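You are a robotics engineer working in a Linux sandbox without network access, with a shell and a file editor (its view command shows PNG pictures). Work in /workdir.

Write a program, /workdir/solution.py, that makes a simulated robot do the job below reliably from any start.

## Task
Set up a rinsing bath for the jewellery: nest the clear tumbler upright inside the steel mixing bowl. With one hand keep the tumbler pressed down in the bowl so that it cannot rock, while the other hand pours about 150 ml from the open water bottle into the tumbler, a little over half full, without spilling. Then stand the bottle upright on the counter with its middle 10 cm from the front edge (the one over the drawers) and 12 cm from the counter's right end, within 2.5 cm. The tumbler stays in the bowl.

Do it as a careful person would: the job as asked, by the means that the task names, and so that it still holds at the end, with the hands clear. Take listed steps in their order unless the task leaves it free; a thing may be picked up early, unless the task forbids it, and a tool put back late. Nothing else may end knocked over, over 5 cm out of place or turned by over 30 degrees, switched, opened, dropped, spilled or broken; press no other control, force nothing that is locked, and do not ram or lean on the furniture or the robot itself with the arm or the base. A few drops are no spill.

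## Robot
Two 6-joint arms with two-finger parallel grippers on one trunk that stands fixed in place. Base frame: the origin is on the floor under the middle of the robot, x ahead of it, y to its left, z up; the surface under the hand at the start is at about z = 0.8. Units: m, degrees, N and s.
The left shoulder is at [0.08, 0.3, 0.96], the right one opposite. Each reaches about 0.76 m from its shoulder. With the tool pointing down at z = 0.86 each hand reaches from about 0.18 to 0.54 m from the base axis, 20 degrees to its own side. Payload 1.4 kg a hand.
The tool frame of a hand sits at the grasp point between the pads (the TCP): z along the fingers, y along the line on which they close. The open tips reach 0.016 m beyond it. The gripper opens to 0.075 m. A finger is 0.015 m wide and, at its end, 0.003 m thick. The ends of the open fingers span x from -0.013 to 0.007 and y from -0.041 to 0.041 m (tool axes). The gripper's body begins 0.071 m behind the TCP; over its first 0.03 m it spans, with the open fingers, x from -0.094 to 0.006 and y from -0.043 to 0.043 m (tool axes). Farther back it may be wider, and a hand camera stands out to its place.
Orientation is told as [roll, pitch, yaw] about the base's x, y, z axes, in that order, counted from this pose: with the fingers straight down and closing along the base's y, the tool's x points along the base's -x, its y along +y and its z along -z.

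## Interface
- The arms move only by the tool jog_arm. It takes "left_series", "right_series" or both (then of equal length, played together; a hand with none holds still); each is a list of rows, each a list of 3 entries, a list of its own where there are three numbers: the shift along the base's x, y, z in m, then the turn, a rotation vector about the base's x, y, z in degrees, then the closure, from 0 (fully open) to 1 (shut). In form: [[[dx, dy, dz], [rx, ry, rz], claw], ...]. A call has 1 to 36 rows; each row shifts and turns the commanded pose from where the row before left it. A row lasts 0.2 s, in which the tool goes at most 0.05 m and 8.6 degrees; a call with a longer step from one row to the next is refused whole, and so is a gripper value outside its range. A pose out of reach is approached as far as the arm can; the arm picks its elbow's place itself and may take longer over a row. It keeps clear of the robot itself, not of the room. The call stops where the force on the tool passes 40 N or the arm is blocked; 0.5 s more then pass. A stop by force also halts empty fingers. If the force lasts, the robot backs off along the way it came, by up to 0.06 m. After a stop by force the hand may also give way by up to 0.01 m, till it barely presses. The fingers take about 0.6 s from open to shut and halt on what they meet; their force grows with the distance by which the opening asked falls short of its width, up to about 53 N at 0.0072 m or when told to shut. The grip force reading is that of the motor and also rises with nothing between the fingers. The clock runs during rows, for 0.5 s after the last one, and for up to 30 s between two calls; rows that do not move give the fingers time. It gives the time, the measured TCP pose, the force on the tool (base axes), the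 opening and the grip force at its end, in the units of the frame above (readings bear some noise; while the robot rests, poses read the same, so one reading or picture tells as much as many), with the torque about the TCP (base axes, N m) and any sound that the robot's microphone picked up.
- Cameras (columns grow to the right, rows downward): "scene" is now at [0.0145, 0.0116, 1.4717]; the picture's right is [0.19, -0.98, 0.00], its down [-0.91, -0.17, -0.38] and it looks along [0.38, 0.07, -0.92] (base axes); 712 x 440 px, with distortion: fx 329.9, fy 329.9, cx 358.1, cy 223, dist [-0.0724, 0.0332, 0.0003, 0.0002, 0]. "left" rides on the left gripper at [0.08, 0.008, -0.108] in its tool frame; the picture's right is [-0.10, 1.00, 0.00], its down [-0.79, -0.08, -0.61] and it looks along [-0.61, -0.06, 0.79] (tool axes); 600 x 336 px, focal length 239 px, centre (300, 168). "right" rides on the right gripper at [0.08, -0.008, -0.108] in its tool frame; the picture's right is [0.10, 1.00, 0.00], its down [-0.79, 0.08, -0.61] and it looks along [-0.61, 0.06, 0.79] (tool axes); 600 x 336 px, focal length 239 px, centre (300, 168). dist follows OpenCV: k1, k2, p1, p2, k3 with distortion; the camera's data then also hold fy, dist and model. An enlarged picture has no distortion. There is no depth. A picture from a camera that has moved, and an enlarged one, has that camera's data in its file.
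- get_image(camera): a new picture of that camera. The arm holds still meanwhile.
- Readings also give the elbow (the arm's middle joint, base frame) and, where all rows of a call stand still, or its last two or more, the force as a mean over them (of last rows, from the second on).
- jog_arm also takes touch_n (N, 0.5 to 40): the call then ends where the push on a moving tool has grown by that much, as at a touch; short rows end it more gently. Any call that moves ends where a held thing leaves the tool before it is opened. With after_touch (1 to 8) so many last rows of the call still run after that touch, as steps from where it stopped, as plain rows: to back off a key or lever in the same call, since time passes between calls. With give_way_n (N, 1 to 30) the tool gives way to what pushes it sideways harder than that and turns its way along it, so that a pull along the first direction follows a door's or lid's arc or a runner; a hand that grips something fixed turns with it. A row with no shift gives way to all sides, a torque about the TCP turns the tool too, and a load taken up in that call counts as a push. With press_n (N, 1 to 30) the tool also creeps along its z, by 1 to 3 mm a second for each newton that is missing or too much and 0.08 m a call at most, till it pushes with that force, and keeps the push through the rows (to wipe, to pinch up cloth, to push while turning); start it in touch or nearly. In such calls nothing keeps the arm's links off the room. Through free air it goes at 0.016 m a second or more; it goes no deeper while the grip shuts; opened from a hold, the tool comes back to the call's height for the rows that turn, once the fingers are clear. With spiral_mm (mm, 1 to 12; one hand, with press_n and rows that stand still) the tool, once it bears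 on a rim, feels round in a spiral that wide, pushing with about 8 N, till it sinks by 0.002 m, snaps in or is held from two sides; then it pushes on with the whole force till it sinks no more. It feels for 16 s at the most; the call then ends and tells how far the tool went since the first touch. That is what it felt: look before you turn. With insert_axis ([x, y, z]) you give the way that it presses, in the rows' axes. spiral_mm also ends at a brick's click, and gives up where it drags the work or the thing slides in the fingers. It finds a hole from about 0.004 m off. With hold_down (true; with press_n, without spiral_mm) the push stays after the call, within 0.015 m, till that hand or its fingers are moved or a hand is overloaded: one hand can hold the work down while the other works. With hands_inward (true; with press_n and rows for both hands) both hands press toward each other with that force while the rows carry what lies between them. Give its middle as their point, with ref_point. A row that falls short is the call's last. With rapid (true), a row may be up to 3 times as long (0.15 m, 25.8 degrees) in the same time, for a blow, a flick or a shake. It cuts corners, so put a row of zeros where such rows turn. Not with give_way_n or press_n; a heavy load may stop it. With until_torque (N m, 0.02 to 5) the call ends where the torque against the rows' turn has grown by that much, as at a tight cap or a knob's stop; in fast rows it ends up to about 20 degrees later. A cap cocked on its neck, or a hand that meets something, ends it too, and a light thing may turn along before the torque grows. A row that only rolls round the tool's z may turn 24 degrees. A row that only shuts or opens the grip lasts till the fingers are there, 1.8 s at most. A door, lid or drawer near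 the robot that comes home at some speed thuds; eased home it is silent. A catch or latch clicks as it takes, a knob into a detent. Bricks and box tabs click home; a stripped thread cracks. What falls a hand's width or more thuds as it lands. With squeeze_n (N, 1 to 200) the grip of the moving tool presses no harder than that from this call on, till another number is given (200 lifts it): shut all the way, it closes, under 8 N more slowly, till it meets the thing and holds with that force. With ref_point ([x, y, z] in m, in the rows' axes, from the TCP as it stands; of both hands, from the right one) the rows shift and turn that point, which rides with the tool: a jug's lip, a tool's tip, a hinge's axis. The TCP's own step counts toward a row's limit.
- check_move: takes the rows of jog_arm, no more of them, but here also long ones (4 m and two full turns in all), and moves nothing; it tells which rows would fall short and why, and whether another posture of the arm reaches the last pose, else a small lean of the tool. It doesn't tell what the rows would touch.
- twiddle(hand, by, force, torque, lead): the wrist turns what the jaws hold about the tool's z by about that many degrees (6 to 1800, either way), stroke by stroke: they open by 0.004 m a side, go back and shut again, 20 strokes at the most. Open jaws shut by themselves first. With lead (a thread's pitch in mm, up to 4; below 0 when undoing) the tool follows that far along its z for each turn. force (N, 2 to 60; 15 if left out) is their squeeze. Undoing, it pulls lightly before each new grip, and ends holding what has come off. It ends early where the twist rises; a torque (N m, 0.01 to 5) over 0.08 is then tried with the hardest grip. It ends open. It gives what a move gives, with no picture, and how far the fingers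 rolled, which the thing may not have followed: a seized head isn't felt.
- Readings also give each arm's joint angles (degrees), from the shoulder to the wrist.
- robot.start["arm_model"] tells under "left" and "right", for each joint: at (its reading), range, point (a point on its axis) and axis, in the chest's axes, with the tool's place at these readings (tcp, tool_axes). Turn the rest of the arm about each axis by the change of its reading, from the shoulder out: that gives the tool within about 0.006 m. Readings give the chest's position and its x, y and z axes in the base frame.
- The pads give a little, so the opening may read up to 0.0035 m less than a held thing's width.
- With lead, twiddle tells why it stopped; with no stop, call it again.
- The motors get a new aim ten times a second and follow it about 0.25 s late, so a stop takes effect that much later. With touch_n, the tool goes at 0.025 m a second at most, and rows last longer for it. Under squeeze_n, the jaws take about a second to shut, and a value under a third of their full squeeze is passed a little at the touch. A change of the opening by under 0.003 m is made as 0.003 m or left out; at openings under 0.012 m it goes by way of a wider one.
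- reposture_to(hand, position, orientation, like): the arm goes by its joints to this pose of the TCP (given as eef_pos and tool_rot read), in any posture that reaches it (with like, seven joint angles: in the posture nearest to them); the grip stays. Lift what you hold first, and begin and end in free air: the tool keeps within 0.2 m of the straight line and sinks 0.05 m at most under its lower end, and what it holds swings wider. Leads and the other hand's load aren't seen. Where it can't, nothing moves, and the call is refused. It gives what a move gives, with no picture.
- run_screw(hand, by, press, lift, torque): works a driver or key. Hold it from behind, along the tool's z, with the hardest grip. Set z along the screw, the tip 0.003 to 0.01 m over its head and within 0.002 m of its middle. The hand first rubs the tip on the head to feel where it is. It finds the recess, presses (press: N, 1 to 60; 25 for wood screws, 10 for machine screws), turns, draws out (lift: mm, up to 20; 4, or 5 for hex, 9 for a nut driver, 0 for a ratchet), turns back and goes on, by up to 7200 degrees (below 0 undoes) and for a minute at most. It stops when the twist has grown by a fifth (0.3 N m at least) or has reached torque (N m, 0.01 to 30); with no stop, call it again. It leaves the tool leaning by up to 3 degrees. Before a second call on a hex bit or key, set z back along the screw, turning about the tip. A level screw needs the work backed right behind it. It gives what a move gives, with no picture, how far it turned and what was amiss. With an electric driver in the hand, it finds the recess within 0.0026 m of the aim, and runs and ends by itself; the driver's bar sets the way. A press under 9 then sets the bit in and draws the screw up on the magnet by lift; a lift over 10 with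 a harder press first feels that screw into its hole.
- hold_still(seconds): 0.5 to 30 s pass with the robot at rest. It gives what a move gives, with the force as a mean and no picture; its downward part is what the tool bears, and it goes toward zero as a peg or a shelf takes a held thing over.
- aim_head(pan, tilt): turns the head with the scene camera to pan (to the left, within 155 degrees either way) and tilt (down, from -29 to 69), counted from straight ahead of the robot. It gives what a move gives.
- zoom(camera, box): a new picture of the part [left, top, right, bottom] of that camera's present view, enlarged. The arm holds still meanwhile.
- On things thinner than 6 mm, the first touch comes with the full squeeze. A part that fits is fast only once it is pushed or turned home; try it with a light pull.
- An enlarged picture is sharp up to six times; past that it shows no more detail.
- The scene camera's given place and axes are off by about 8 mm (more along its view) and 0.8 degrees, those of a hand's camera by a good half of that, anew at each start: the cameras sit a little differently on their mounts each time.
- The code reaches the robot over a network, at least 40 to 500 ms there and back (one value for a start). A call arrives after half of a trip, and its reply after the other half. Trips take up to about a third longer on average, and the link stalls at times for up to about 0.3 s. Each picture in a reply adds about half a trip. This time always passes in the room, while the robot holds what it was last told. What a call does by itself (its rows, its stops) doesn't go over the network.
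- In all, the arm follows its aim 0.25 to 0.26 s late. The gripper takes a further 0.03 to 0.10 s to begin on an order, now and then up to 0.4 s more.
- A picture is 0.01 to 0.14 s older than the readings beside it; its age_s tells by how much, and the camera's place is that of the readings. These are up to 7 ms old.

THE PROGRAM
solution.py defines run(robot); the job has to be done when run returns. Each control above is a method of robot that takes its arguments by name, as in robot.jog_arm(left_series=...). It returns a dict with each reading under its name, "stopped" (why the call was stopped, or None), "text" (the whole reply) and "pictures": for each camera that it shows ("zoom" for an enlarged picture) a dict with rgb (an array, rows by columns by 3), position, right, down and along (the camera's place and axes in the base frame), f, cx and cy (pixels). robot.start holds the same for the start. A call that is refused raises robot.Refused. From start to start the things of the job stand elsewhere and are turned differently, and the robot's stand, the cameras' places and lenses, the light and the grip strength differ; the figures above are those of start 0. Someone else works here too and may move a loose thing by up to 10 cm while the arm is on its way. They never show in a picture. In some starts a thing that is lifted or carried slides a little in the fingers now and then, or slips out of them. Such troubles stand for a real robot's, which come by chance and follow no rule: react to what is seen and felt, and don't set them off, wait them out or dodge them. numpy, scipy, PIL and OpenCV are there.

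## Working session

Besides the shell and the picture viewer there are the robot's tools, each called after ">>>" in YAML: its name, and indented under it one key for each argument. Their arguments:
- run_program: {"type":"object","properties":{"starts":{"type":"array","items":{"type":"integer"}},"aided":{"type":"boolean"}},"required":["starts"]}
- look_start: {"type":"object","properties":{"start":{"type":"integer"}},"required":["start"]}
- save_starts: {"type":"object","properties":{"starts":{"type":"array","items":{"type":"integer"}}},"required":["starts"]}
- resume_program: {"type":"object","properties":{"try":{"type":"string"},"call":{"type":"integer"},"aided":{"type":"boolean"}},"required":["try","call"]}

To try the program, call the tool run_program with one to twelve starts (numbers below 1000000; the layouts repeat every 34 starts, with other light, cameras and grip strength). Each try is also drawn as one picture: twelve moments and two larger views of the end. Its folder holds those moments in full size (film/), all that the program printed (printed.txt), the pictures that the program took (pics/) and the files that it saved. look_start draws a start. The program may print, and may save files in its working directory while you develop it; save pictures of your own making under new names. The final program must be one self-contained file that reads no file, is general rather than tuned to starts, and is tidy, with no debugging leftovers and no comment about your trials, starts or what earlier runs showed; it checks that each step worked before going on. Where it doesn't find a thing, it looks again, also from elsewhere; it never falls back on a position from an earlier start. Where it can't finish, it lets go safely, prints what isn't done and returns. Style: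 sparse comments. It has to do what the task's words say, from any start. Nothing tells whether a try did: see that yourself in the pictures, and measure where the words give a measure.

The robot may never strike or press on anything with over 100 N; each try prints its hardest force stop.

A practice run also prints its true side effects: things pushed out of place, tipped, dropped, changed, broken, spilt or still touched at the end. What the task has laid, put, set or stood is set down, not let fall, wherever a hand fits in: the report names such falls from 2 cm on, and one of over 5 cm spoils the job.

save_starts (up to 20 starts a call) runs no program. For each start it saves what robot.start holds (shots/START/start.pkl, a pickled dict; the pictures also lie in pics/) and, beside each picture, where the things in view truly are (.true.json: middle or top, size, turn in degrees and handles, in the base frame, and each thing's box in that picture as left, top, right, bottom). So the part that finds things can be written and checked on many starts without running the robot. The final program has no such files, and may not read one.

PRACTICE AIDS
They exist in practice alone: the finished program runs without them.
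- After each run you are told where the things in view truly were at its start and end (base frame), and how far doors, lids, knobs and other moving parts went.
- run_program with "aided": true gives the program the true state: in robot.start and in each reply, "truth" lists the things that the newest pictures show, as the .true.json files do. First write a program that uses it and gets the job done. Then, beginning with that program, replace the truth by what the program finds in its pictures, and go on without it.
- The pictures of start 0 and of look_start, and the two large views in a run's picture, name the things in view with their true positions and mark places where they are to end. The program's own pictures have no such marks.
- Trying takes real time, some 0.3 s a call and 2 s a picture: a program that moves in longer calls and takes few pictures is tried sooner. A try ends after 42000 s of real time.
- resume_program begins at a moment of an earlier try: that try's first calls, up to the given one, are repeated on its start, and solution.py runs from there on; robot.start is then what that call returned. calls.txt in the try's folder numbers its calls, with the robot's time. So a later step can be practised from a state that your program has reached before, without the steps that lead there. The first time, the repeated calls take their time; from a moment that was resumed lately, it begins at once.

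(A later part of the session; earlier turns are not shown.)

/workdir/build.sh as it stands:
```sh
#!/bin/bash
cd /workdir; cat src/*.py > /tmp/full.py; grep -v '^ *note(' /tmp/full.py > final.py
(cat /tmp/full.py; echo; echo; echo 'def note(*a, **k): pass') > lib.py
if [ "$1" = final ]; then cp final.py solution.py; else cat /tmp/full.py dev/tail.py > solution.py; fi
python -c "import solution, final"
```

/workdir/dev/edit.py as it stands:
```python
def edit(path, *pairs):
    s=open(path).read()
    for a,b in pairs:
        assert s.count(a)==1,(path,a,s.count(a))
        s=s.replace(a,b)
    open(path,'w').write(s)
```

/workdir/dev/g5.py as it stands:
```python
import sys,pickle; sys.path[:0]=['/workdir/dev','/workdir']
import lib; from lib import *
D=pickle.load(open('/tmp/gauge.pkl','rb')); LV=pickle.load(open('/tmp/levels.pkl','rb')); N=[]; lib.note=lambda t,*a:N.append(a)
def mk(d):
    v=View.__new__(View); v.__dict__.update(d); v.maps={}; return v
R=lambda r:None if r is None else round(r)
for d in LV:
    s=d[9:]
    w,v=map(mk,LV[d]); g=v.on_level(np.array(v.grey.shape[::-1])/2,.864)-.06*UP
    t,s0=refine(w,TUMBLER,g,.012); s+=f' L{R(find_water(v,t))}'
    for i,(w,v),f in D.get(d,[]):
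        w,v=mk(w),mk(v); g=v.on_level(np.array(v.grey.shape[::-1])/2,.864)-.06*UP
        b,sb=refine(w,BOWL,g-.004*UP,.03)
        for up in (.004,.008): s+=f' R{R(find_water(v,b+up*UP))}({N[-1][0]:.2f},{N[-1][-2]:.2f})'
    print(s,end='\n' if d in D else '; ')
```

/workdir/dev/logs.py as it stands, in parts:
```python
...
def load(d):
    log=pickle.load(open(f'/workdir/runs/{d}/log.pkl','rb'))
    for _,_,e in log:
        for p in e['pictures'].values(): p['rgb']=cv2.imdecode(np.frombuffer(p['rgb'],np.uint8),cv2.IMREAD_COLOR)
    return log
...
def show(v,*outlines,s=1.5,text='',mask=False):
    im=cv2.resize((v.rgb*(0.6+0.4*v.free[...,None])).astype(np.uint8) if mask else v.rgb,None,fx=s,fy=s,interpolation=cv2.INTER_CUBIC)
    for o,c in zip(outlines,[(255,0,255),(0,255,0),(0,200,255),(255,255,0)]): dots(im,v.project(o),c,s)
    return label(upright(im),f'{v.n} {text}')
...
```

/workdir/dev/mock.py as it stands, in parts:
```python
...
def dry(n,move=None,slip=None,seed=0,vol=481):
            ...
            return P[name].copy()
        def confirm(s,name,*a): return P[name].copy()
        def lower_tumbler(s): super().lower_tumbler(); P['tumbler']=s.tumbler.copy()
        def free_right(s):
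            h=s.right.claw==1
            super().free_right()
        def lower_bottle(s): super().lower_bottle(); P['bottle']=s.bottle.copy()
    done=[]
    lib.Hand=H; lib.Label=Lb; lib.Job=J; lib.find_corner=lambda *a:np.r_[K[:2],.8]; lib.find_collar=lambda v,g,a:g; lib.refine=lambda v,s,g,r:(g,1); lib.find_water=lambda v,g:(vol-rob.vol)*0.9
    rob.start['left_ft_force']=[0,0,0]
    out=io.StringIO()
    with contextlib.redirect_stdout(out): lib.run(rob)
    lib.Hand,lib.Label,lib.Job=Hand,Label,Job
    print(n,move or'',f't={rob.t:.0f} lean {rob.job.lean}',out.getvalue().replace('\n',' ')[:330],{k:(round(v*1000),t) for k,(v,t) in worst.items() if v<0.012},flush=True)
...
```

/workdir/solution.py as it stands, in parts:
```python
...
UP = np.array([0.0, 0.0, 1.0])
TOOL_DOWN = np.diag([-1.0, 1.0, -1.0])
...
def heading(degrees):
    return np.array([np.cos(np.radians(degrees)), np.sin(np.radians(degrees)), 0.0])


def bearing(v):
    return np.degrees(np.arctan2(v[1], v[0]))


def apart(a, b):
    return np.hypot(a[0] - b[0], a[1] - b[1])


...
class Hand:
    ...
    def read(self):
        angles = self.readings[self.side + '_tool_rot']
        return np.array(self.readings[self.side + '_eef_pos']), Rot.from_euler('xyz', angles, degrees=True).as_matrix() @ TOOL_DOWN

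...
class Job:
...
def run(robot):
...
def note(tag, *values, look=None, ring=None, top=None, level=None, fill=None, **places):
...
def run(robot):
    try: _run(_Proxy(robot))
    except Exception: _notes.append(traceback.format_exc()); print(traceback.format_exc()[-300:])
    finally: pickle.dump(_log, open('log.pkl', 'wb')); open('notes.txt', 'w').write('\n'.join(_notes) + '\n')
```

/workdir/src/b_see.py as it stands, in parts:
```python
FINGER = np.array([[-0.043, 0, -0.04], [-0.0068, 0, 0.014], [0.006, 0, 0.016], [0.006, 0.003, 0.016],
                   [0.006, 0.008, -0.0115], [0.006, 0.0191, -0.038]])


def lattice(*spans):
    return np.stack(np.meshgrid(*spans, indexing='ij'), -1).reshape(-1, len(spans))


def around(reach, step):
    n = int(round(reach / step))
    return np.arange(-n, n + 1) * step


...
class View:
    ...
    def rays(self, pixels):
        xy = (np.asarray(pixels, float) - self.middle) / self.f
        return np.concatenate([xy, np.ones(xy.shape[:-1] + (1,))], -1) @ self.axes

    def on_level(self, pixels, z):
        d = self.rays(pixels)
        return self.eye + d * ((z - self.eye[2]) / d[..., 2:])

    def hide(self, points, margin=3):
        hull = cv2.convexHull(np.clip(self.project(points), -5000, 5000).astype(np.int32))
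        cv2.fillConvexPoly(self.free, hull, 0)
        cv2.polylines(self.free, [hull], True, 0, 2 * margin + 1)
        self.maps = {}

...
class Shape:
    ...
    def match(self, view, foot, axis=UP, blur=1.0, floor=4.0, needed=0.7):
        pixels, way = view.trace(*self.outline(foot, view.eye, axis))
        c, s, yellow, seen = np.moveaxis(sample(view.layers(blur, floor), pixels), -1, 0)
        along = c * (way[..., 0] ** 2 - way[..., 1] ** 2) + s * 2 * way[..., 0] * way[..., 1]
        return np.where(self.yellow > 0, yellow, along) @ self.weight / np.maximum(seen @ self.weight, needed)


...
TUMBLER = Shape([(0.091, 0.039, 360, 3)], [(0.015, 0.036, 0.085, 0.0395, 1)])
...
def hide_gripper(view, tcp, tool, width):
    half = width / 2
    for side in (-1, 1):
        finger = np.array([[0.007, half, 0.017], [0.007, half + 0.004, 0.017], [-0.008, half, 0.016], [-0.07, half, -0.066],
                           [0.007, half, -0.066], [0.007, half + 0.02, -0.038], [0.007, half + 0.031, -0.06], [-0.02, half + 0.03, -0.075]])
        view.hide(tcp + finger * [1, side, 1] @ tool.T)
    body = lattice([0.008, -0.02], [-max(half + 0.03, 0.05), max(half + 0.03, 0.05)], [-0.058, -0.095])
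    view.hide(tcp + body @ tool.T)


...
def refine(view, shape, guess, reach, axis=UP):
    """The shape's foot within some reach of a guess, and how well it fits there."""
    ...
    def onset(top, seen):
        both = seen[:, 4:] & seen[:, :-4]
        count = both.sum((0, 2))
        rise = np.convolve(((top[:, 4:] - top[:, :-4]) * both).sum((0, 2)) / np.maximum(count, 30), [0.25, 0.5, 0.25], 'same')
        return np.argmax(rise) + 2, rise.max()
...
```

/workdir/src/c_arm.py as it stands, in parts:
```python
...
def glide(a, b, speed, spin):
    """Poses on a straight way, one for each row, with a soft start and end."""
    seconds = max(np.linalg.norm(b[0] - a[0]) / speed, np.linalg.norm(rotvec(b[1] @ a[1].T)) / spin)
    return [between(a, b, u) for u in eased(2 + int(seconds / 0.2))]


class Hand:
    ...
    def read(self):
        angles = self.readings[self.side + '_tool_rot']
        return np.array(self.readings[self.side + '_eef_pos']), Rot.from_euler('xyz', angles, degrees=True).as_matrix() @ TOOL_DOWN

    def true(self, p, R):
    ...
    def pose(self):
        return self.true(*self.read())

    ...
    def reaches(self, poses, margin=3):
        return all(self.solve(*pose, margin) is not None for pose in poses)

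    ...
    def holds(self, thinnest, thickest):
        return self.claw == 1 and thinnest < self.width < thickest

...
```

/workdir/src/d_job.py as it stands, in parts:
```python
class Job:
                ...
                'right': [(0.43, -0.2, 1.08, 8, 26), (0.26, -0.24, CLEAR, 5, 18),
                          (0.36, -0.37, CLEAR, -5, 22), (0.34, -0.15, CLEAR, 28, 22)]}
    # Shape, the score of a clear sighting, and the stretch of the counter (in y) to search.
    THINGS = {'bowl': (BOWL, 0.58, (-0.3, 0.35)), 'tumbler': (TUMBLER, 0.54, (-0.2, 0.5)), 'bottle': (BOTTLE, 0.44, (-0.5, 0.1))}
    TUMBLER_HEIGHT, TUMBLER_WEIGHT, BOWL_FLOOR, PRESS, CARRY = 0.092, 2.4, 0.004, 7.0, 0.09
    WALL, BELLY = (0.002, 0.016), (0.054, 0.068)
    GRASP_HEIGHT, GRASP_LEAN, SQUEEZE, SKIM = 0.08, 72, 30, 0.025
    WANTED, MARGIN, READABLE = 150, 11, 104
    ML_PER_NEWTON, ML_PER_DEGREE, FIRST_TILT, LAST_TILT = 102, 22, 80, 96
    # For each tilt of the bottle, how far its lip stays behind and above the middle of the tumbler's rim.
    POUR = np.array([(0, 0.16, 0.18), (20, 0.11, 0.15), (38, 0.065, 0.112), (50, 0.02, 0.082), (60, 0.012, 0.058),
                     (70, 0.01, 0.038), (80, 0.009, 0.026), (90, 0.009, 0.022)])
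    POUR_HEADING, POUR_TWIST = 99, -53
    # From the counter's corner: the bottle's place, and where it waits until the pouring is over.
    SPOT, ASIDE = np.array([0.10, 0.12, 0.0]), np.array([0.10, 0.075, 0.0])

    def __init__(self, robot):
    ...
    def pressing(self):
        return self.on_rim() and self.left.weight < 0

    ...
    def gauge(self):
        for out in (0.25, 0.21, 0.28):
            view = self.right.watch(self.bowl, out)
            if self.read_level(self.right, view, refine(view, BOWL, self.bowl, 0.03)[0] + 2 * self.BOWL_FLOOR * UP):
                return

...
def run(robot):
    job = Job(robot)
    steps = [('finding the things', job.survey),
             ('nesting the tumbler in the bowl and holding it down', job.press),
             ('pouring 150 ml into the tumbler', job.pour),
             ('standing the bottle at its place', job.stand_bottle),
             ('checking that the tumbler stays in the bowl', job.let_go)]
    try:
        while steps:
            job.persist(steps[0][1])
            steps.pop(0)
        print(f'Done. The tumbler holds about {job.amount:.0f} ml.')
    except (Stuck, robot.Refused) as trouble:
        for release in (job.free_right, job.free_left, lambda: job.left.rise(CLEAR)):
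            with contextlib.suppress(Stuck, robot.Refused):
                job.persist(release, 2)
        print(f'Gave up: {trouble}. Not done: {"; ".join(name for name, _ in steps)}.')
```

```bash
cd /workdir; sed -i 's/ + 2 \* self.BOWL_FLOOR \* UP/ + self.BOWL_FLOOR * UP/' src/d_job.py; ./build.sh; sed 's/lib.find_water=lambda v,g:(vol-rob.vol)\*0.9/lib.find_water=lambda v,g:None/' dev/mock.py > dev/mock2.py; (timeout 560 python dev/mock2.py plain $(seq 0 2 33) > /tmp/m1.txt 2>&1 & timeout 560 python dev/mock2.py plain $(seq 1 2 33) > /tmp/m2.txt 2>&1; wait); cat /tmp/m1.txt /tmp/m2.txt | sed "s/'l-bowl': (8, 'lower_tumbler')//; s/The tumbler holds about//" | cut -c1-160; sed -i 's/LAST_TILT = 102,/LAST_TILT = 125,/' solution.py; grep -n "LAST_TILT = " solution.py
```

```text
0  t=673 lean 60 Done.  148 ml.  {, 'r-bot': (8, 'survey0.89')}
2  t=680 lean 60 Done.  148 ml.  {}
4  t=676 lean 60 Done.  148 ml.  {}
6  t=674 lean 60 Done.  148 ml.  {}
8  t=689 lean 60 Done.  148 ml.  {}
10  t=697 lean 60 Done.  148 ml.  {}
12  t=681 lean 60 Done.  148 ml.  {}
14  t=695 lean 60 Done.  148 ml.  {}
16  t=685 lean 60 Done.  148 ml.  {}
18  t=685 lean 60 Done.  148 ml.  {}
20  t=689 lean 60 Done.  148 ml.  {}
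22  t=692 lean 60 Done.  148 ml.  {}
24  t=672 lean 60 Done.  148 ml.  {}
26  t=700 lean 60 Done.  148 ml.  {}
28  t=683 lean 60 Done.  148 ml.  {}
30  t=694 lean 60 Done.  148 ml.  {, 'r-bot': (-3, 'survey0.88')}
32  t=673 lean 60 Done.  148 ml.  {, 'r-bot': (8, 'survey0.89')}
1  t=673 lean 60 Done.  148 ml.  {}
3  t=687 lean 60 Done.  148 ml.  {}
5  t=657 lean 60 Done.  148 ml.  {}
7  t=685 lean 60 Done.  148 ml.  {}
9  t=689 lean 60 Done.  148 ml.  {}
11  t=688 lean 60 Done.  148 ml.  {, 'r-bot': (4, 'survey0.89')}
13  t=687 lean 60 Done.  148 ml.  {}
15  t=700 lean 60 Done.  148 ml.  {}
17  t=661 lean 60 Done.  148 ml.  {}
19  t=679 lean 60 Done.  148 ml.  {, 'r-bot': (11, 'survey0.89')}
21  t=685 lean 60 Done.  148 ml.  {}
23  t=666 lean 60 Done.  148 ml.  {}
25  t=700 lean 60 Done.  148 ml.  {}
27  t=677 lean 60 Done.  148 ml.  {}
29  t=684 lean 60 Done.  148 ml.  {}
31  t=679 lean 60 Done.  148 ml.  {}
33  t=676 lean 60 Done.  148 ml.  {}
722:    ML_PER_NEWTON, ML_PER_DEGREE, FIRST_TILT, LAST_TILT = 125, 22, 80, 96
```

>>> run_program:
  starts: [1076,1080,1058]

```text
start 1076: the program ran to its end; ended at 595 s after 276 calls; force stops 0; side effects: none; picture: runs/021_start1076/film.png
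truly, at the start (base frame, m): tumbler middle [0.596, 0.095, 0.846], turned -79.0 degrees; wash bowl top [0.477, -0.075, 0.804], turned 179.0 degrees; water bottle middle [0.519, -0.296, 0.906], turned 116.0 degrees; counter packing end top [0.54, -0.08, 0.8], turned -90.0 degrees; wash bowl middle [0.477, -0.075, 0.835], turned 179.0 degrees; top right drawer middle [0.591, 0.381, 0.667], slid to 0.0 (shut 0.0, open 0.36); lid middle [0.61, -0.3, 0.806], turned -90.0 degrees; receipt pad middle [0.715, 0.33, 0.802], turned -90.0 degrees; ink pad middle [0.719, 0.455, 0.806], turned -90.0 degrees; counter scale tare button middle [0.699, 0.09, 0.819], slid to -0.0 (shut 0.0, open 0.002); rubber stamp middle [0.8, 0.335, 0.839], turned -90.0 degrees; long gift box lid middle [0.722, -0.245, 0.879], turned to -0.0 degrees (shut 0.0, open 100.0); counter scale middle [0.785, 0.145, 0.809], turned -90.0 degrees; clear key middle [0.697, 0.006, 0.815], slid to -0.0 (shut 0.0, open 0.002); long gift box middle [0.722, -0.245, 0.837], turned -90.0 degrees; ink pad lid middle [0.791, 0.455, 0.804], turned to 178.0 degrees (shut 0.0, open 178.0)
truly, at the end (base frame, m): tumbler middle [0.478, -0.072, 0.85], turned -106.0 degrees; wash bowl top [0.477, -0.075, 0.804], turned 179.0 degrees; water bottle middle [0.502, -0.329, 0.906], turned 109.0 degrees; counter packing end top [0.54, -0.08, 0.8], turned -90.0 degrees; wash bowl middle [0.477, -0.075, 0.835], turned 179.0 degrees; lid middle [0.61, -0.3, 0.806], turned -90.0 degrees
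truly, parts that move: top right drawer slides from 0 (shut) to 360 (open) mm: 0 at the start, 0 to 0 on the way, 0 at the end; counter scale tare button slides from 0 (shut) to 2 (open) mm: -0 at the start, -0 to -0 on the way, -0 at the end; long gift box lid turns from 0 (shut) to 100 (open) degrees: -0 at the start, -0 to -0 on the way, -0 at the end; clear key slides from 0 (shut) to 2 (open) mm: -0 at the start, -0 to -0 on the way, -0 at the end; ink pad lid turns from 0 (shut) to 178 (open) degrees: 178 at the start, 178 to 178 on the way, 178 at the end; ring box lid turns from 0 (shut) to 100 (open) degrees: -0 at the start, -0 to -0 on the way, -0 at the end; 0 key slides from 0 (shut) to 2 (open) mm: -0 at the start, -0 to -0 on the way, -0 at the end; 1 key slides from 0 (shut) to 2 (open) mm: -0 at the start, -0 to -0 on the way, -0 at the end
Done. The tumbler holds about 144 ml.

start 1080: the program ran to its end; ended at 863 s after 428 calls; force stops 0; side effects: none; picture: runs/021_start1080/film.png
truly, at the start (base frame, m): tumbler middle [0.458, 0.252, 0.846], turned 9.0 degrees; water bottle middle [0.591, -0.205, 0.906], turned -71.0 degrees; counter packing end top [0.54, -0.08, 0.8], turned -90.0 degrees; lid middle [0.61, -0.3, 0.806], turned -90.0 degrees; long gift box lid middle [0.722, -0.245, 0.879], turned to -0.0 degrees (shut 0.0, open 100.0); long gift box middle [0.722, -0.245, 0.837], turned -90.0 degrees; ring box lid middle [0.719, -0.412, 0.84], turned to -0.0 degrees (shut 0.0, open 100.0); ring box middle [0.72, -0.412, 0.818], turned -90.0 degrees; top right drawer middle [0.591, 0.381, 0.667], slid to 0.0 (shut 0.0, open 0.36); wash bowl middle [0.554, 0.026, 0.835], turned 10.0 degrees; equals key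 middle [0.697, -0.056, 0.815], slid to -0.0 (shut 0.0, open 0.002); 0 key middle [0.697, -0.025, 0.815], slid to -0.0 (shut 0.0, open 0.002); receipt pad middle [0.715, 0.33, 0.802], turned -90.0 degrees; 3 key middle [0.727, -0.056, 0.815], slid to -0.0 (shut 0.0, open 0.002); clear key middle [0.697, 0.006, 0.815], slid to -0.0 (shut 0.0, open 0.002); 2 key middle [0.727, -0.025, 0.815], slid to -0.0 (shut 0.0, open 0.002)
truly, at the end (base frame, m): tumbler middle [0.554, 0.023, 0.85], turned -12.0 degrees; water bottle middle [0.495, -0.33, 0.906], turned -83.0 degrees; counter packing end top [0.54, -0.08, 0.8], turned -90.0 degrees; wash bowl middle [0.554, 0.026, 0.835], turned 10.0 degrees; lid middle [0.61, -0.3, 0.806], turned -90.0 degrees
truly, parts that move: long gift box lid turns from 0 (shut) to 100 (open) degrees: -0 at the start, -0 to -0 on the way, -0 at the end; ring box lid turns from 0 (shut) to 100 (open) degrees: -0 at the start, -0 to -0 on the way, -0 at the end; top right drawer slides from 0 (shut) to 360 (open) mm: 0 at the start, 0 to 0 on the way, 0 at the end; equals key slides from 0 (shut) to 2 (open) mm: -0 at the start, -0 to -0 on the way, -0 at the end; 0 key slides from 0 (shut) to 2 (open) mm: -0 at the start, -0 to -0 on the way, -0 at the end; 3 key slides from 0 (shut) to 2 (open) mm: -0 at the start, -0 to -0 on the way, -0 at the end; clear key slides from 0 (shut) to 2 (open) mm: -0 at the start, -0 to -0 on the way, -0 at the end; 2 key slides from 0 (shut) to 2 (open) mm: -0 at the start, -0 to -0 on the way, -0 at the end
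Done. The tumbler holds about 159 ml.

start 1058: the program ran to its end; ended at 682 s after 323 calls; force stops 0; side effects: none; picture: runs/021_start1058/film.png
truly, at the start (base frame, m): tumbler middle [0.516, 0.216, 0.846], turned 161.0 degrees; wash bowl top [0.487, 0.033, 0.804], turned -65.0 degrees; water bottle middle [0.481, -0.231, 0.906], turned 25.0 degrees; counter packing end top [0.54, 0.02, 0.8], turned -90.0 degrees; wash bowl middle [0.487, 0.033, 0.835], turned -65.0 degrees; counter scale tare button middle [0.699, 0.19, 0.819], slid to -0.0 (shut 0.0, open 0.002); lid middle [0.61, -0.2, 0.806], turned -90.0 degrees; top right drawer middle [0.591, 0.481, 0.667], slid to 0.0 (shut 0.0, open 0.36); receipt pad middle [0.715, 0.43, 0.802], turned -90.0 degrees; clear key middle [0.697, 0.106, 0.815], slid to -0.0 (shut 0.0, open 0.002); 0 key middle [0.697, 0.075, 0.815], slid to -0.0 (shut 0.0, open 0.002); 1 key middle [0.727, 0.106, 0.815], slid to -0.0 (shut 0.0, open 0.002); counter scale middle [0.785, 0.245, 0.809], turned -90.0 degrees; equals key middle [0.697, 0.044, 0.815], slid to -0.0 (shut 0.0, open 0.002); 2 key middle [0.727, 0.075, 0.815], slid to -0.0 (shut 0.0, open 0.002); 4 key middle [0.757, 0.106, 0.815], slid to -0.0 (shut 0.0, open 0.002)
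truly, at the end (base frame, m): tumbler middle [0.485, 0.032, 0.85], turned 140.0 degrees; water bottle middle [0.5, -0.232, 0.906], turned 12.0 degrees; counter packing end top [0.54, 0.02, 0.8], turned -90.0 degrees; wash bowl middle [0.487, 0.033, 0.835], turned -65.0 degrees; lid middle [0.61, -0.2, 0.806], turned -90.0 degrees
truly, parts that move: counter scale tare button slides from 0 (shut) to 2 (open) mm: -0 at the start, -0 to -0 on the way, -0 at the end; top right drawer slides from 0 (shut) to 360 (open) mm: 0 at the start, 0 to 0 on the way, 0 at the end; clear key slides from 0 (shut) to 2 (open) mm: -0 at the start, -0 to -0 on the way, -0 at the end; 0 key slides from 0 (shut) to 2 (open) mm: -0 at the start, -0 to -0 on the way, -0 at the end; 1 key slides from 0 (shut) to 2 (open) mm: -0 at the start, -0 to -0 on the way, -0 at the end; equals key slides from 0 (shut) to 2 (open) mm: -0 at the start, -0 to -0 on the way, -0 at the end; 2 key slides from 0 (shut) to 2 (open) mm: -0 at the start, -0 to -0 on the way, -0 at the end; 4 key slides from 0 (shut) to 2 (open) mm: -0 at the start, -0 to -0 on the way, -0 at the end
Done. The tumbler holds about 149 ml.
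```

```bash
cd /workdir; for d in runs/021_*; do echo == $d; grep -E "POURED|LEVEL|water|STOOD|RETRY|pressed|Trace|Error| top |held" $d/notes.txt | cut -c1-150; done
```

```text
== runs/021_start1058
47 pressed -0.86 0.59 -2.09 -2.40 0.80 8.20 tumbler@[490,28,802]
84 POURED 0.00
97 top 80.0 79.6 -0.10 0.70 8.90 seen-rim [3,-24,32] seen-guess [-6,-2,-13]
99 held 79.6 80.0 tumbler@[490,28,802]
114 POURED 125.4
124 top 80.6 80.6 -0.40 0.30 8.20 seen-rim [1,-23,31] seen-guess [-7,1,-13]
126 held 80.6 80.6 tumbler@[490,28,802]
141 POURED 138.6
160     water 0.56 -0.01 0.21 42.0 0.33 0.32 5.98 0.28 47.3
160 LEVEL right 118.2 138.6
200 POURED 118.2
214 top 81.4 81.1 -0.30 1.00 7.90 seen-rim [-1,-21,30] seen-guess [-8,0,-12]
216 held 81.4 81.4 tumbler@[490,28,802]
232 POURED 137.6
242 top 81.9 81.9 1.30 0.50 7.60 seen-rim [1,-24,32] seen-guess [-6,0,-13]
244 held 81.9 81.9 tumbler@[490,28,802]
259 POURED 157.5
280     water 0.47 0.07 0.21 50.5 1.92 2.22 2.37 0.17 40.2
280 LEVEL right 144.6 157.5
282 STOOD 0.29 46.7 -0.00
314 STOOD 3.03 1.14 -0.00
321     water 0.66 0.14 0.14 48.0 -0.15 -0.22 0.52 0.32 39.0
321 LEVEL left 149.3 144.6
== runs/021_start1076
46 pressed -1.23 1.21 -3.69 0.10 0.30 7.40 tumbler@[478,-74,809]
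87 POURED 0.00
102 top 80.0 80.2 -0.60 0.10 9.40 seen-rim [1,-20,29] seen-guess [-11,2,1]
104 held 80.2 80.0 tumbler@[478,-74,809]
119 POURED 144.0
142     water 0.63 0.24 0.19 40.0 6.85 9.38 0.72 0.60 48.3
142 LEVEL right 114.4 144.0
182 POURED 114.4
197 top 80.9 80.5 0.70 0.00 9.00 seen-rim [4,-23,34] seen-guess [-11,-4,1]
199 held 80.5 80.9 tumbler@[478,-74,809]
214 POURED 149.2
236     water 0.59 0.37 0.29 49.0 1.20 5.90 4.25 0.48 41.5
236 LEVEL right 139.9 149.2
238 STOOD 4.95 42.5 -0.00
267 STOOD -2.32 0.79 -0.00
274     water 0.75 0.15 0.17 47.0 0.30 0.55 0.30 0.45 40.5
274 LEVEL left 143.6 139.9
== runs/021_start1080
54 pressed -0.98 0.99 -2.88 0.20 -0.50 8.10 tumbler@[552,23,804]
95 POURED 0.00
108 top 80.0 80.1 -0.20 -0.20 9.20 seen-rim [1,-28,32] seen-guess [-7,1,-5]
110 held 80.1 79.3 tumbler@[552,23,804]
125 POURED 136.1
148     water 0.61 0.05 0.15 40.0 1.15 -3.80 7.40 0.15 50.5
148 LEVEL right 105.9 136.1
193 POURED 105.9
206 top 80.7 80.7 -0.10 -1.20 9.10 None
208 held 80.7 80.0 tumbler@[552,23,804]
223 POURED 140.4
249     water 0.48 0.04 0.19 46.0 -1.98 -4.07 9.38 0.11 44.5
249 LEVEL right 128.6 140.4
297 POURED 128.6
310 top 80.3 80.5 -0.60 -0.80 8.80 None
312 held 80.5 80.3 tumbler@[552,23,804]
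327 POURED 122.0
338 top 81.5 81.6 0.40 0.10 8.00 None
340 held 81.8 81.5 tumbler@[552,23,804]
355 POURED 169.0
379     water 0.44 0.08 0.23 53.5 -3.20 -3.40 9.15 0.09 36.5
379 LEVEL right -1.00 169.0
382     water 0.36 0.08 0.19 53.5 0.72 -1.60 7.05 0.05 37.2
382 LEVEL right -1.00 169.0
385     water 0.46 0.04 0.22 54.0 -1.30 -1.88 8.85 0.14 36.2
385 LEVEL right 159.7 169.0
387 STOOD 0.88 41.5 0.00
419 STOOD 0.33 4.32 0.00
426     water 0.67 0.16 0.13 52.0 -0.52 0.38 0.52 0.29 36.5
426 LEVEL left 158.7 159.7
```

```bash
cd /workdir; cp -r src src_v6; ./build.sh final; wc -l solution.py; python -m pyflakes solution.py 2>&1 | head; awk 'length>130{print FILENAME":"NR": "length}' solution.py; grep -n "note(\|pickle\|open(\|truth" solution.py; grep -n "#" solution.py; python - <<'EOF'
import ast,re
s=open('/workdir/solution.py').read(); t=ast.parse(s)
names=[n.name for n in ast.walk(t) if isinstance(n,(ast.FunctionDef,ast.ClassDef))]
print('unused defs',[n for n in names if len(re.findall(r'\b'+n+r'\b',s))<2])
consts={x.id for n in ast.walk(t) if isinstance(n,ast.Assign) for tg in n.targets for x in ast.walk(tg) if isinstance(x,ast.Name) and x.id.isupper()}
print('unused consts',[n for n in consts if len(re.findall(r'\b'+n+r'\b',s))<2])
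attrs={n.attr for n in ast.walk(t) if isinstance(n,ast.Attribute) and isinstance(n.ctx,ast.Store)}
loads={n.attr for n in ast.walk(t) if isinstance(n,ast.Attribute) and isinstance(n.ctx,ast.Load)}
print('unread attrs',attrs-loads)
for f in ast.walk(t):
    if isinstance(f,ast.FunctionDef):
        st={n.id for n in ast.walk(f) if isinstance(n,ast.Name) and isinstance(n.ctx,ast.Store)}|{a.arg for a in f.args.args}
        ld={n.id for n in ast.walk(f) if isinstance(n,ast.Name) and isinstance(n.ctx,ast.Load)}
        u=st-ld-{'_','self'}
        if u: print(f.name,u)
EOF
sed -n '/def pour_once/,$p' solution.py
```

```text
1223 solution.py
python3.13: No module named pyflakes
solution.py:193: 137
solution.py:211: 138
solution.py:280: 140
solution.py:290: 140
solution.py:296: 132
solution.py:317: 131
solution.py:400: 141
solution.py:490: 131
solution.py:947: 134
solution.py:1023: 134
223:# How far the colour of the counter's top seems to reach beyond its front edge and its end.
545:                # A stop sets the aims of both hands to where they are, which also ends a press.
711:    # Shape, the score of a clear sighting, and the stretch of the counter (in y) to search.
718:    # For each tilt of the bottle, how far its lip stays behind and above the middle of the tumbler's rim.
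722:    # From the counter's corner: the bottle's place, and where it waits until the pouring is over.
746:    # Finding things
811:    # The left hand and the tumbler
834:        # The hands disagree a little on heights, and it is the left one that goes to the bowl.
937:    # The right hand and the bottle
unused defs ['on_level']
unused consts []
unread attrs set()
    def pour_once(self, top, expected):
        hand = self.right
        self.align()
        self.tip(60, 8)
        self.follow_slip(top)
        if not self.pressing():
            raise Stuck('the tumbler is no longer held down')
        self.weight_before = self.bottle_weight
        self.tip(top - 8, 4)
        self.follow_slip(top)
        self.tip(top, 2, hand.weight - expected / self.ML_PER_NEWTON)
        self.readings.update(self.robot.hold_still(seconds=3))
        self.steepest = max(top + self.true_tilt(self.new_slip()) - self.true_tilt(), self.steepest or 0)
        self.tip(45, 12)
        self.tip(0, 15)

    def dispense(self, target):
        """Pour in portions, weighing the bottle in between, until the tumbler should hold this amount."""
        hand = self.right
        if self.steepest is not None:
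            self.steepest -= 0.7
        p, R = self.left.pose()
        self.rim, self.offset = p - 0.0355 * heading(bearing(R[:, 2]) + 90) + 0.005 * UP, np.zeros(3)
        self.carry_bottle(self.pouring(0))
        self.tilt = 0
        for _ in range(8):
            self.follow_slip(self.FIRST_TILT, (0.012, 0.008, 8))
            if self.scale is None or apart(hand.chain.forward(self.scale)[0], hand.pose()[0]) > 0.06:
                self.scale = hand.chain.inverse(*hand.aim)
            self.bottle_weight = hand.weigh(self.scale)
            if self.weight_before is not None:
                self.amount += (self.weight_before - self.bottle_weight) * self.ML_PER_NEWTON
                self.weight_before = None
            missing = target - self.amount
            if missing < self.MARGIN:
                return
            portion = missing if missing < 50 else 0.8 * missing
            top = self.FIRST_TILT if self.steepest is None else self.steepest + portion / self.ML_PER_DEGREE
            if top > self.LAST_TILT:
                break
            self.pour_once(top, portion)
        raise Stuck('not enough water comes out of the bottle')

    def read_level(self, hand, view, foot):
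        """Take the amount from the water line, if that shows and roughly agrees with the weight."""
        seen = find_water(hand.close_up(view, foot + 0.06 * UP, 0.06), foot)
        if seen is None or abs(seen - self.amount) > 45:
            return False
        self.amount = seen
        return True

    def gauge(self):
        for out in (0.25, 0.21, 0.28):
            view = self.right.watch(self.bowl, out)
            if self.read_level(self.right, view, refine(view, BOWL, self.bowl, 0.03)[0] + self.BOWL_FLOOR * UP):
                return

    def pour(self):
        """Pour a little short by weight, read the water line, and top up as needed."""
        for _ in range(4):
            self.free_right()
            if self.amount > self.READABLE and self.weight_before is None:
                self.gauge()
                if self.amount > self.WANTED - self.MARGIN:
                    return
            if not self.pressing():
                self.press()
            self.take_bottle(self.sight_bottle(self.ASIDE))
            self.dispense(self.WANTED if self.amount > self.READABLE else self.WANTED - self.MARGIN)
        raise Stuck('not enough water gets into the tumbler')

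    def stand_bottle(self):
        for tolerance in (0.014, 0.014, 0.017, 0.02):
            self.free_right()
            way = self.sight_bottle(self.SPOT)
            if np.linalg.norm(way) < tolerance:
                return
            self.take_bottle(way)
        raise Stuck('the bottle does not stand at its place')

    def let_go(self):
        self.free_left()
        view = self.left.face(self.tumbler + 0.06 * UP, 0.22, 30)
        self.read_level(self.left, view, self.confirm('tumbler', view, TUMBLER, self.tumbler, 0.45))
        self.left.rise(1.04)
        self.lookout(self.left, 0)


def run(robot):
    job = Job(robot)
    steps = [('finding the things', job.survey),
             ('nesting the tumbler in the bowl and holding it down', job.press),
             ('pouring 150 ml into the tumbler', job.pour),
             ('standing the bottle at its place', job.stand_bottle),
             ('checking that the tumbler stays in the bowl', job.let_go)]
    try:
        while steps:
            job.persist(steps[0][1])
            steps.pop(0)
        print(f'Done. The tumbler holds about {job.amount:.0f} ml.')
    except (Stuck, robot.Refused) as trouble:
        for release in (job.free_right, job.free_left, lambda: job.left.rise(CLEAR)):
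            with contextlib.suppress(Stuck, robot.Refused):
                job.persist(release, 2)
        print(f'Gave up: {trouble}. Not done: {"; ".join(name for name, _ in steps)}.')
```

```bash
cd /workdir; awk 'length>126{print NR": "$0}' solution.py
```

```text
193:             rows += [(h, r, a, 0, 0, weight / n, (h, r, arc, weight) == yellow) for a in np.radians((np.arange(n) + 0.5) * 10 - arc / 2)]
211:         tangents = np.where(self.side[:, None] == 0, np.cos(angle) * across - np.sin(angle) * toward, axis + self.slope[:, None] * radial)
280:                            [0.007, half, -0.066], [0.007, half + 0.02, -0.038], [0.007, half + 0.031, -0.06], [-0.02, half + 0.03, -0.075]])
290:     maps = [np.concatenate([shape.match(view, grid[i:i + 4000], blur=1.8, floor=1.5) for i in range(0, len(grid), 4000)]) for view in views]
296:     return max((refine(view, shape, grid[near][np.argmax(m[near])], 0.004) for view, m in zip(views, maps)), key=lambda fit: fit[1])
317:     """The millilitres in the tumbler, from how far below its dark rim the near wall changes colour; None if that does not show."""
382:     i, front = onset(top[:, xs < inside[0]][:, :, ys > inside[1] - 0.25], seen[:, xs < inside[0]][:, :, ys > inside[1] - 0.25])
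400:         self.points = {blur: np.array([h * UP + 0.032 * heading(facing + a) for h in np.arange(0.055, 0.109, rise) for a in around(44, arc)])
448:             grid = self.zero + lattice(np.arange(-0.06, 0.013, 0.003), around(0.028, 0.004), around(48, 8), around(24, 12), [0])
490:         return np.array(self.readings[self.side + '_eef_pos']), Rot.from_euler('xyz', angles, degrees=True).as_matrix() @ TOOL_DOWN
712:     THINGS = {'bowl': (BOWL, 0.58, (-0.3, 0.35)), 'tumbler': (TUMBLER, 0.54, (-0.2, 0.5)), 'bottle': (BOTTLE, 0.44, (-0.5, 0.1))}
932:         return self.pressed_at is not None and hand.holds(*self.WALL) and np.linalg.norm(hand.pose()[0] - self.pressed_at) < 0.01
947:             if self.right.reaches(poses, 5) and all(apart(foot - back * heading(azimuth), self.bowl) > 0.125 for back in (0.05, 0.1)):
1023:             path = [(p + max(berth - apart(p, self.bowl), 0) * heading(bearing(p - self.bowl)), R) for p, R in glide(*ends, 0.04, 12)]
```

```bash
cd /workdir; cat > /tmp/e.py <<'EOF'
import sys; sys.path.insert(0,'/workdir/dev')
from edit import edit
edit('/workdir/src/b_see.py',
("""    def on_level(self, pixels, z):
        d = self.rays(pixels)
        return self.eye + d * ((z - self.eye[2]) / d[..., 2:])

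""",""),
("""            rows += [(h, r, a, 0, 0, weight / n, (h, r, arc, weight) == yellow) for a in np.radians((np.arange(n) + 0.5) * 10 - arc / 2)]
""","""            angles = np.radians((np.arange(n) + 0.5) * 10 - arc / 2)
            rows += [(h, r, a, 0, 0, weight / n, (h, r, arc, weight) == yellow) for a in angles]
"""),
("""        tangents = np.where(self.side[:, None] == 0, np.cos(angle) * across - np.sin(angle) * toward, axis + self.slope[:, None] * radial)
""","""        circling = np.cos(angle) * across - np.sin(angle) * toward
        tangents = np.where(self.side[:, None] == 0, circling, axis + self.slope[:, None] * radial)
"""),
("""        finger = np.array([[0.007, half, 0.017], [0.007, half + 0.004, 0.017], [-0.008, half, 0.016], [-0.07, half, -0.066],
                           [0.007, half, -0.066], [0.007, half + 0.02, -0.038], [0.007, half + 0.031, -0.06], [-0.02, half + 0.03, -0.075]])
        view.hide(tcp + finger * [1, side, 1] @ tool.T)
""","""        view.hide(tcp + (FINGER_HULL + [0, half, 0]) * [1, side, 1] @ tool.T)
"""),
("""                   [0.006, 0.008, -0.0115], [0.006, 0.0191, -0.038]])
""","""                   [0.006, 0.008, -0.0115], [0.006, 0.0191, -0.038]])
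FINGER_HULL = np.array([[0.007, 0, 0.017], [0.007, 0.004, 0.017], [-0.008, 0, 0.016], [-0.07, 0, -0.066],
                        [0.007, 0, -0.066], [0.007, 0.02, -0.038], [0.007, 0.031, -0.06], [-0.02, 0.03, -0.075]])
"""),
("""    maps = [np.concatenate([shape.match(view, grid[i:i + 4000], blur=1.8, floor=1.5) for i in range(0, len(grid), 4000)]) for view in views]
""","""    parts = [grid[i:i + 4000] for i in range(0, len(grid), 4000)]
    maps = [np.concatenate([shape.match(view, part, blur=1.8, floor=1.5) for part in parts]) for view in views]
"""),
("""    return max((refine(view, shape, grid[near][np.argmax(m[near])], 0.004) for view, m in zip(views, maps)), key=lambda fit: fit[1])
""","""    fits = [refine(view, shape, grid[near][np.argmax(m[near])], 0.004) for view, m in zip(views, maps)]
    return max(fits, key=lambda fit: fit[1])
"""),
("""from how far below its dark rim the near wall changes colour; None if that does not show.""","""from how far below its dark rim the near wall changes colour, or None."""),
("""    i, front = onset(top[:, xs < inside[0]][:, :, ys > inside[1] - 0.25], seen[:, xs < inside[0]][:, :, ys > inside[1] - 0.25])
""","""    i, front = onset(*(m[:, xs < inside[0]][:, :, ys > inside[1] - 0.25] for m in (top, seen)))
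"""),
("""        self.points = {blur: np.array([h * UP + 0.032 * heading(facing + a) for h in np.arange(0.055, 0.109, rise) for a in around(44, arc)])
""","""        self.points = {blur: np.array([h * UP + 0.032 * heading(facing + a)
                                       for h in np.arange(0.055, 0.109, rise) for a in around(44, arc)])
"""),
("""            grid = self.zero + lattice(np.arange(-0.06, 0.013, 0.003), around(0.028, 0.004), around(48, 8), around(24, 12), [0])
""","""            slides = np.arange(-0.06, 0.013, 0.003)
            grid = self.zero + lattice(slides, around(0.028, 0.004), around(48, 8), around(24, 12), [0])
"""))
edit('/workdir/src/c_arm.py',
("""        angles = self.readings[self.side + '_tool_rot']
        return np.array(self.readings[self.side + '_eef_pos']), Rot.from_euler('xyz', angles, degrees=True).as_matrix() @ TOOL_DOWN
""","""        turned = Rot.from_euler('xyz', self.readings[self.side + '_tool_rot'], degrees=True).as_matrix()
        return np.array(self.readings[self.side + '_eef_pos']), turned @ TOOL_DOWN
"""))
edit('/workdir/src/d_job.py',
("""(TUMBLER, 0.54, (-0.2, 0.5)), 'bottle':""","""(TUMBLER, 0.54, (-0.2, 0.5)),
              'bottle':"""),
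("""        return self.pressed_at is not None and hand.holds(*self.WALL) and np.linalg.norm(hand.pose()[0] - self.pressed_at) < 0.01
""","""        if self.pressed_at is None or not hand.holds(*self.WALL):
            return False
        return np.linalg.norm(hand.pose()[0] - self.pressed_at) < 0.01
"""),
("""            if self.right.reaches(poses, 5) and all(apart(foot - back * heading(azimuth), self.bowl) > 0.125 for back in (0.05, 0.1)):
""","""            clear = all(apart(foot - back * heading(azimuth), self.bowl) > 0.125 for back in (0.05, 0.1))
            if clear and self.right.reaches(poses, 5):
"""),
("""            path = [(p + max(berth - apart(p, self.bowl), 0) * heading(bearing(p - self.bowl)), R) for p, R in glide(*ends, 0.04, 12)]
""","""            path = [(p + max(berth - apart(p, self.bowl), 0) * heading(bearing(p - self.bowl)), R)
                    for p, R in glide(*ends, 0.04, 12)]
"""),
("""    def gauge(self):
""","""    def gauge(self):
        \"\"\"Look at the water line from the right hand, while the left one goes on pressing.\"\"\"
"""))
s=open('/workdir/build.sh').read()
s=s.replace("echo 'def note(*a, **k): pass')","echo 'def note(*a, **k): pass'; echo 'View.on_level = lambda s, px, z: s.eye + s.rays(px) * ((z - s.eye[2]) / s.rays(px)[..., 2:])')")
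open('/workdir/build.sh','w').write(s)
EOF
python /tmp/e.py; ./build.sh final; awk 'length>126{print NR": "length}' solution.py; python dev/g5.py | tail -6; python dev/mock.py plain 3; python dev/mock.py slip 8; python dev/mock.py bowl 12; python dev/mock.py bottle 17;  python dev/mock.py low 20; cat dev/replay.py | head -30
```

```text
15 L137; 2 L146; 24 L145; 30 L166; 31 L161; 1023 L161; 1024 LNone; 1026 L164; 1027 L153; 1028 L153; 1029 L161; 1030 L154; 1032 L185; 1033 L158; 1036 L153; 1037 L166; 1038 L146; 1039 L146; 1040 L189; 1042 L168; 1043 L153; 1046 L167; 1047 L166; 1048 L166; 1049 L163; 1052 L177; 1053 L140; 1055 L142 R141(0.54,0.35) R141(0.54,0.35) R139(0.53,0.29) R139(0.53,0.29)
1056 L147 RNone(0.35,0.05) RNone(0.35,0.05) R151(0.34,0.11) R151(0.34,0.11) R147(0.40,0.12) R148(0.40,0.12)
1059 L154 R148(0.54,0.23) R148(0.54,0.22) R151(0.54,0.31) R151(0.54,0.31)
1068 L138 R141(0.42,0.15) R141(0.42,0.15)
1075 L148 R143(0.50,0.14) R143(0.50,0.14)
1077 L145 R141(0.58,0.37) R139(0.58,0.37)
3  t=679 lean 60 Done. The tumbler holds about 148 ml.  {'l-bowl': (8, 'lower_tumbler')}
8  t=766 lean 60 the bottle has slid too far in the fingers; trying again Done. The tumbler holds about 148 ml.  {'l-bowl': (8, 'lower_tumbler')}
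12 bowl t=644 lean 60 Done. The tumbler holds about 148 ml.  {'l-bowl': (8, 'lower_tumbler')}
17 bottle t=605 lean 60 Done. The tumbler holds about 148 ml.  {'l-bowl': (8, 'lower_tumbler')}
20  t=767 lean 60 Done. The tumbler holds about 146 ml.  {'l-bowl': (8, 'lower_tumbler')}
"replay a dev run's own solution.py against its log; prints the felt load after each loaded move"
import sys,importlib.util,inspect; sys.path[:0]=['/workdir/dev']
from logs import *
def replay(d,hook):
    log=load(d); sp=importlib.util.spec_from_file_location('s',f'/workdir/runs/{d}/solution.py'); m=importlib.util.module_from_spec(sp); sp.loader.exec_module(m)
    class R:
        class Refused(Exception): pass
        start=log[0][2]; i=0
        def __getattr__(s,name):
            def f(**kw):
                R.i+=1; n,k,e=log[R.i]; assert n==name,(R.i,n,name); return e
            return f
    hook(m,R); m._run(R()); return m
def hook(m,R):
    f0=m.Hand.follow
    def follow(s,path,weight=None,rest=1):
        path=list(path); f0(s,path,weight,rest)
        if s.side=='right' and s.weight>0:
            fn=[f.function for f in inspect.stack()[1:6] if hasattr(m.Job,f.function)][0]
            if fn in('carry_bottle','take_bottle'):
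                q=s.joints(); g=s.chain.give(q,s.load_at); print(f'{R.i}:{(s.lead(q,0)-s.lag())@g/(g@g):.1f}/{s.weight:.1f}/{(s.chain.forward(q)[0][2]-s.chain.forward(path[-1])[0][2])*1000:.0f}',end=' ')
    m.Hand.follow=follow; m.print=lambda *a:None
if __name__=='__main__':
    for d in sys.argv[1:]:
        print(d,end=' ')
        try: replay(d,hook)
        except AssertionError as e: print('DIVERGED',e)
        print(flush=True)
```

```bash
cd /workdir; cat > dev/same.py <<'EOF'
import sys,importlib.util; sys.path[:0]=['/workdir/dev']
from logs import *
log=load(sys.argv[1]); sp=importlib.util.spec_from_file_location('s','/workdir/solution.py'); m=importlib.util.module_from_spec(sp); sp.loader.exec_module(m)
m.Job.ML_PER_NEWTON=float(sys.argv[2])
class R:
    class Refused(Exception): pass
    start=log[0][2]; i=0; worst=0
    def __getattr__(s,name):
        def f(**kw):
            R.i+=1
            while log[R.i][0]=='get_image' and (name!='get_image' or log[R.i][1]!=kw): R.i+=1
            n,k,e=log[R.i]; assert n==name,(R.i,n,name)
            for key in kw:
                if key.endswith('series'):
                    a,b=(np.array([r[0]+r[1]+[r[2]] for r in x[key]]) for x in (kw,k)); assert a.shape==b.shape,R.i; R.worst=max(R.worst,np.abs(a-b).max())
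            return e
        return f
m.run(R()); print(R.i,len(log)-1,R.worst)
EOF
time python dev/same.py 021_start1076 125
```

```text
Done. The tumbler holds about 144 ml.
276 276 0
real	0m11.344s
user	0m11.520s
sys	0m0.593s
```

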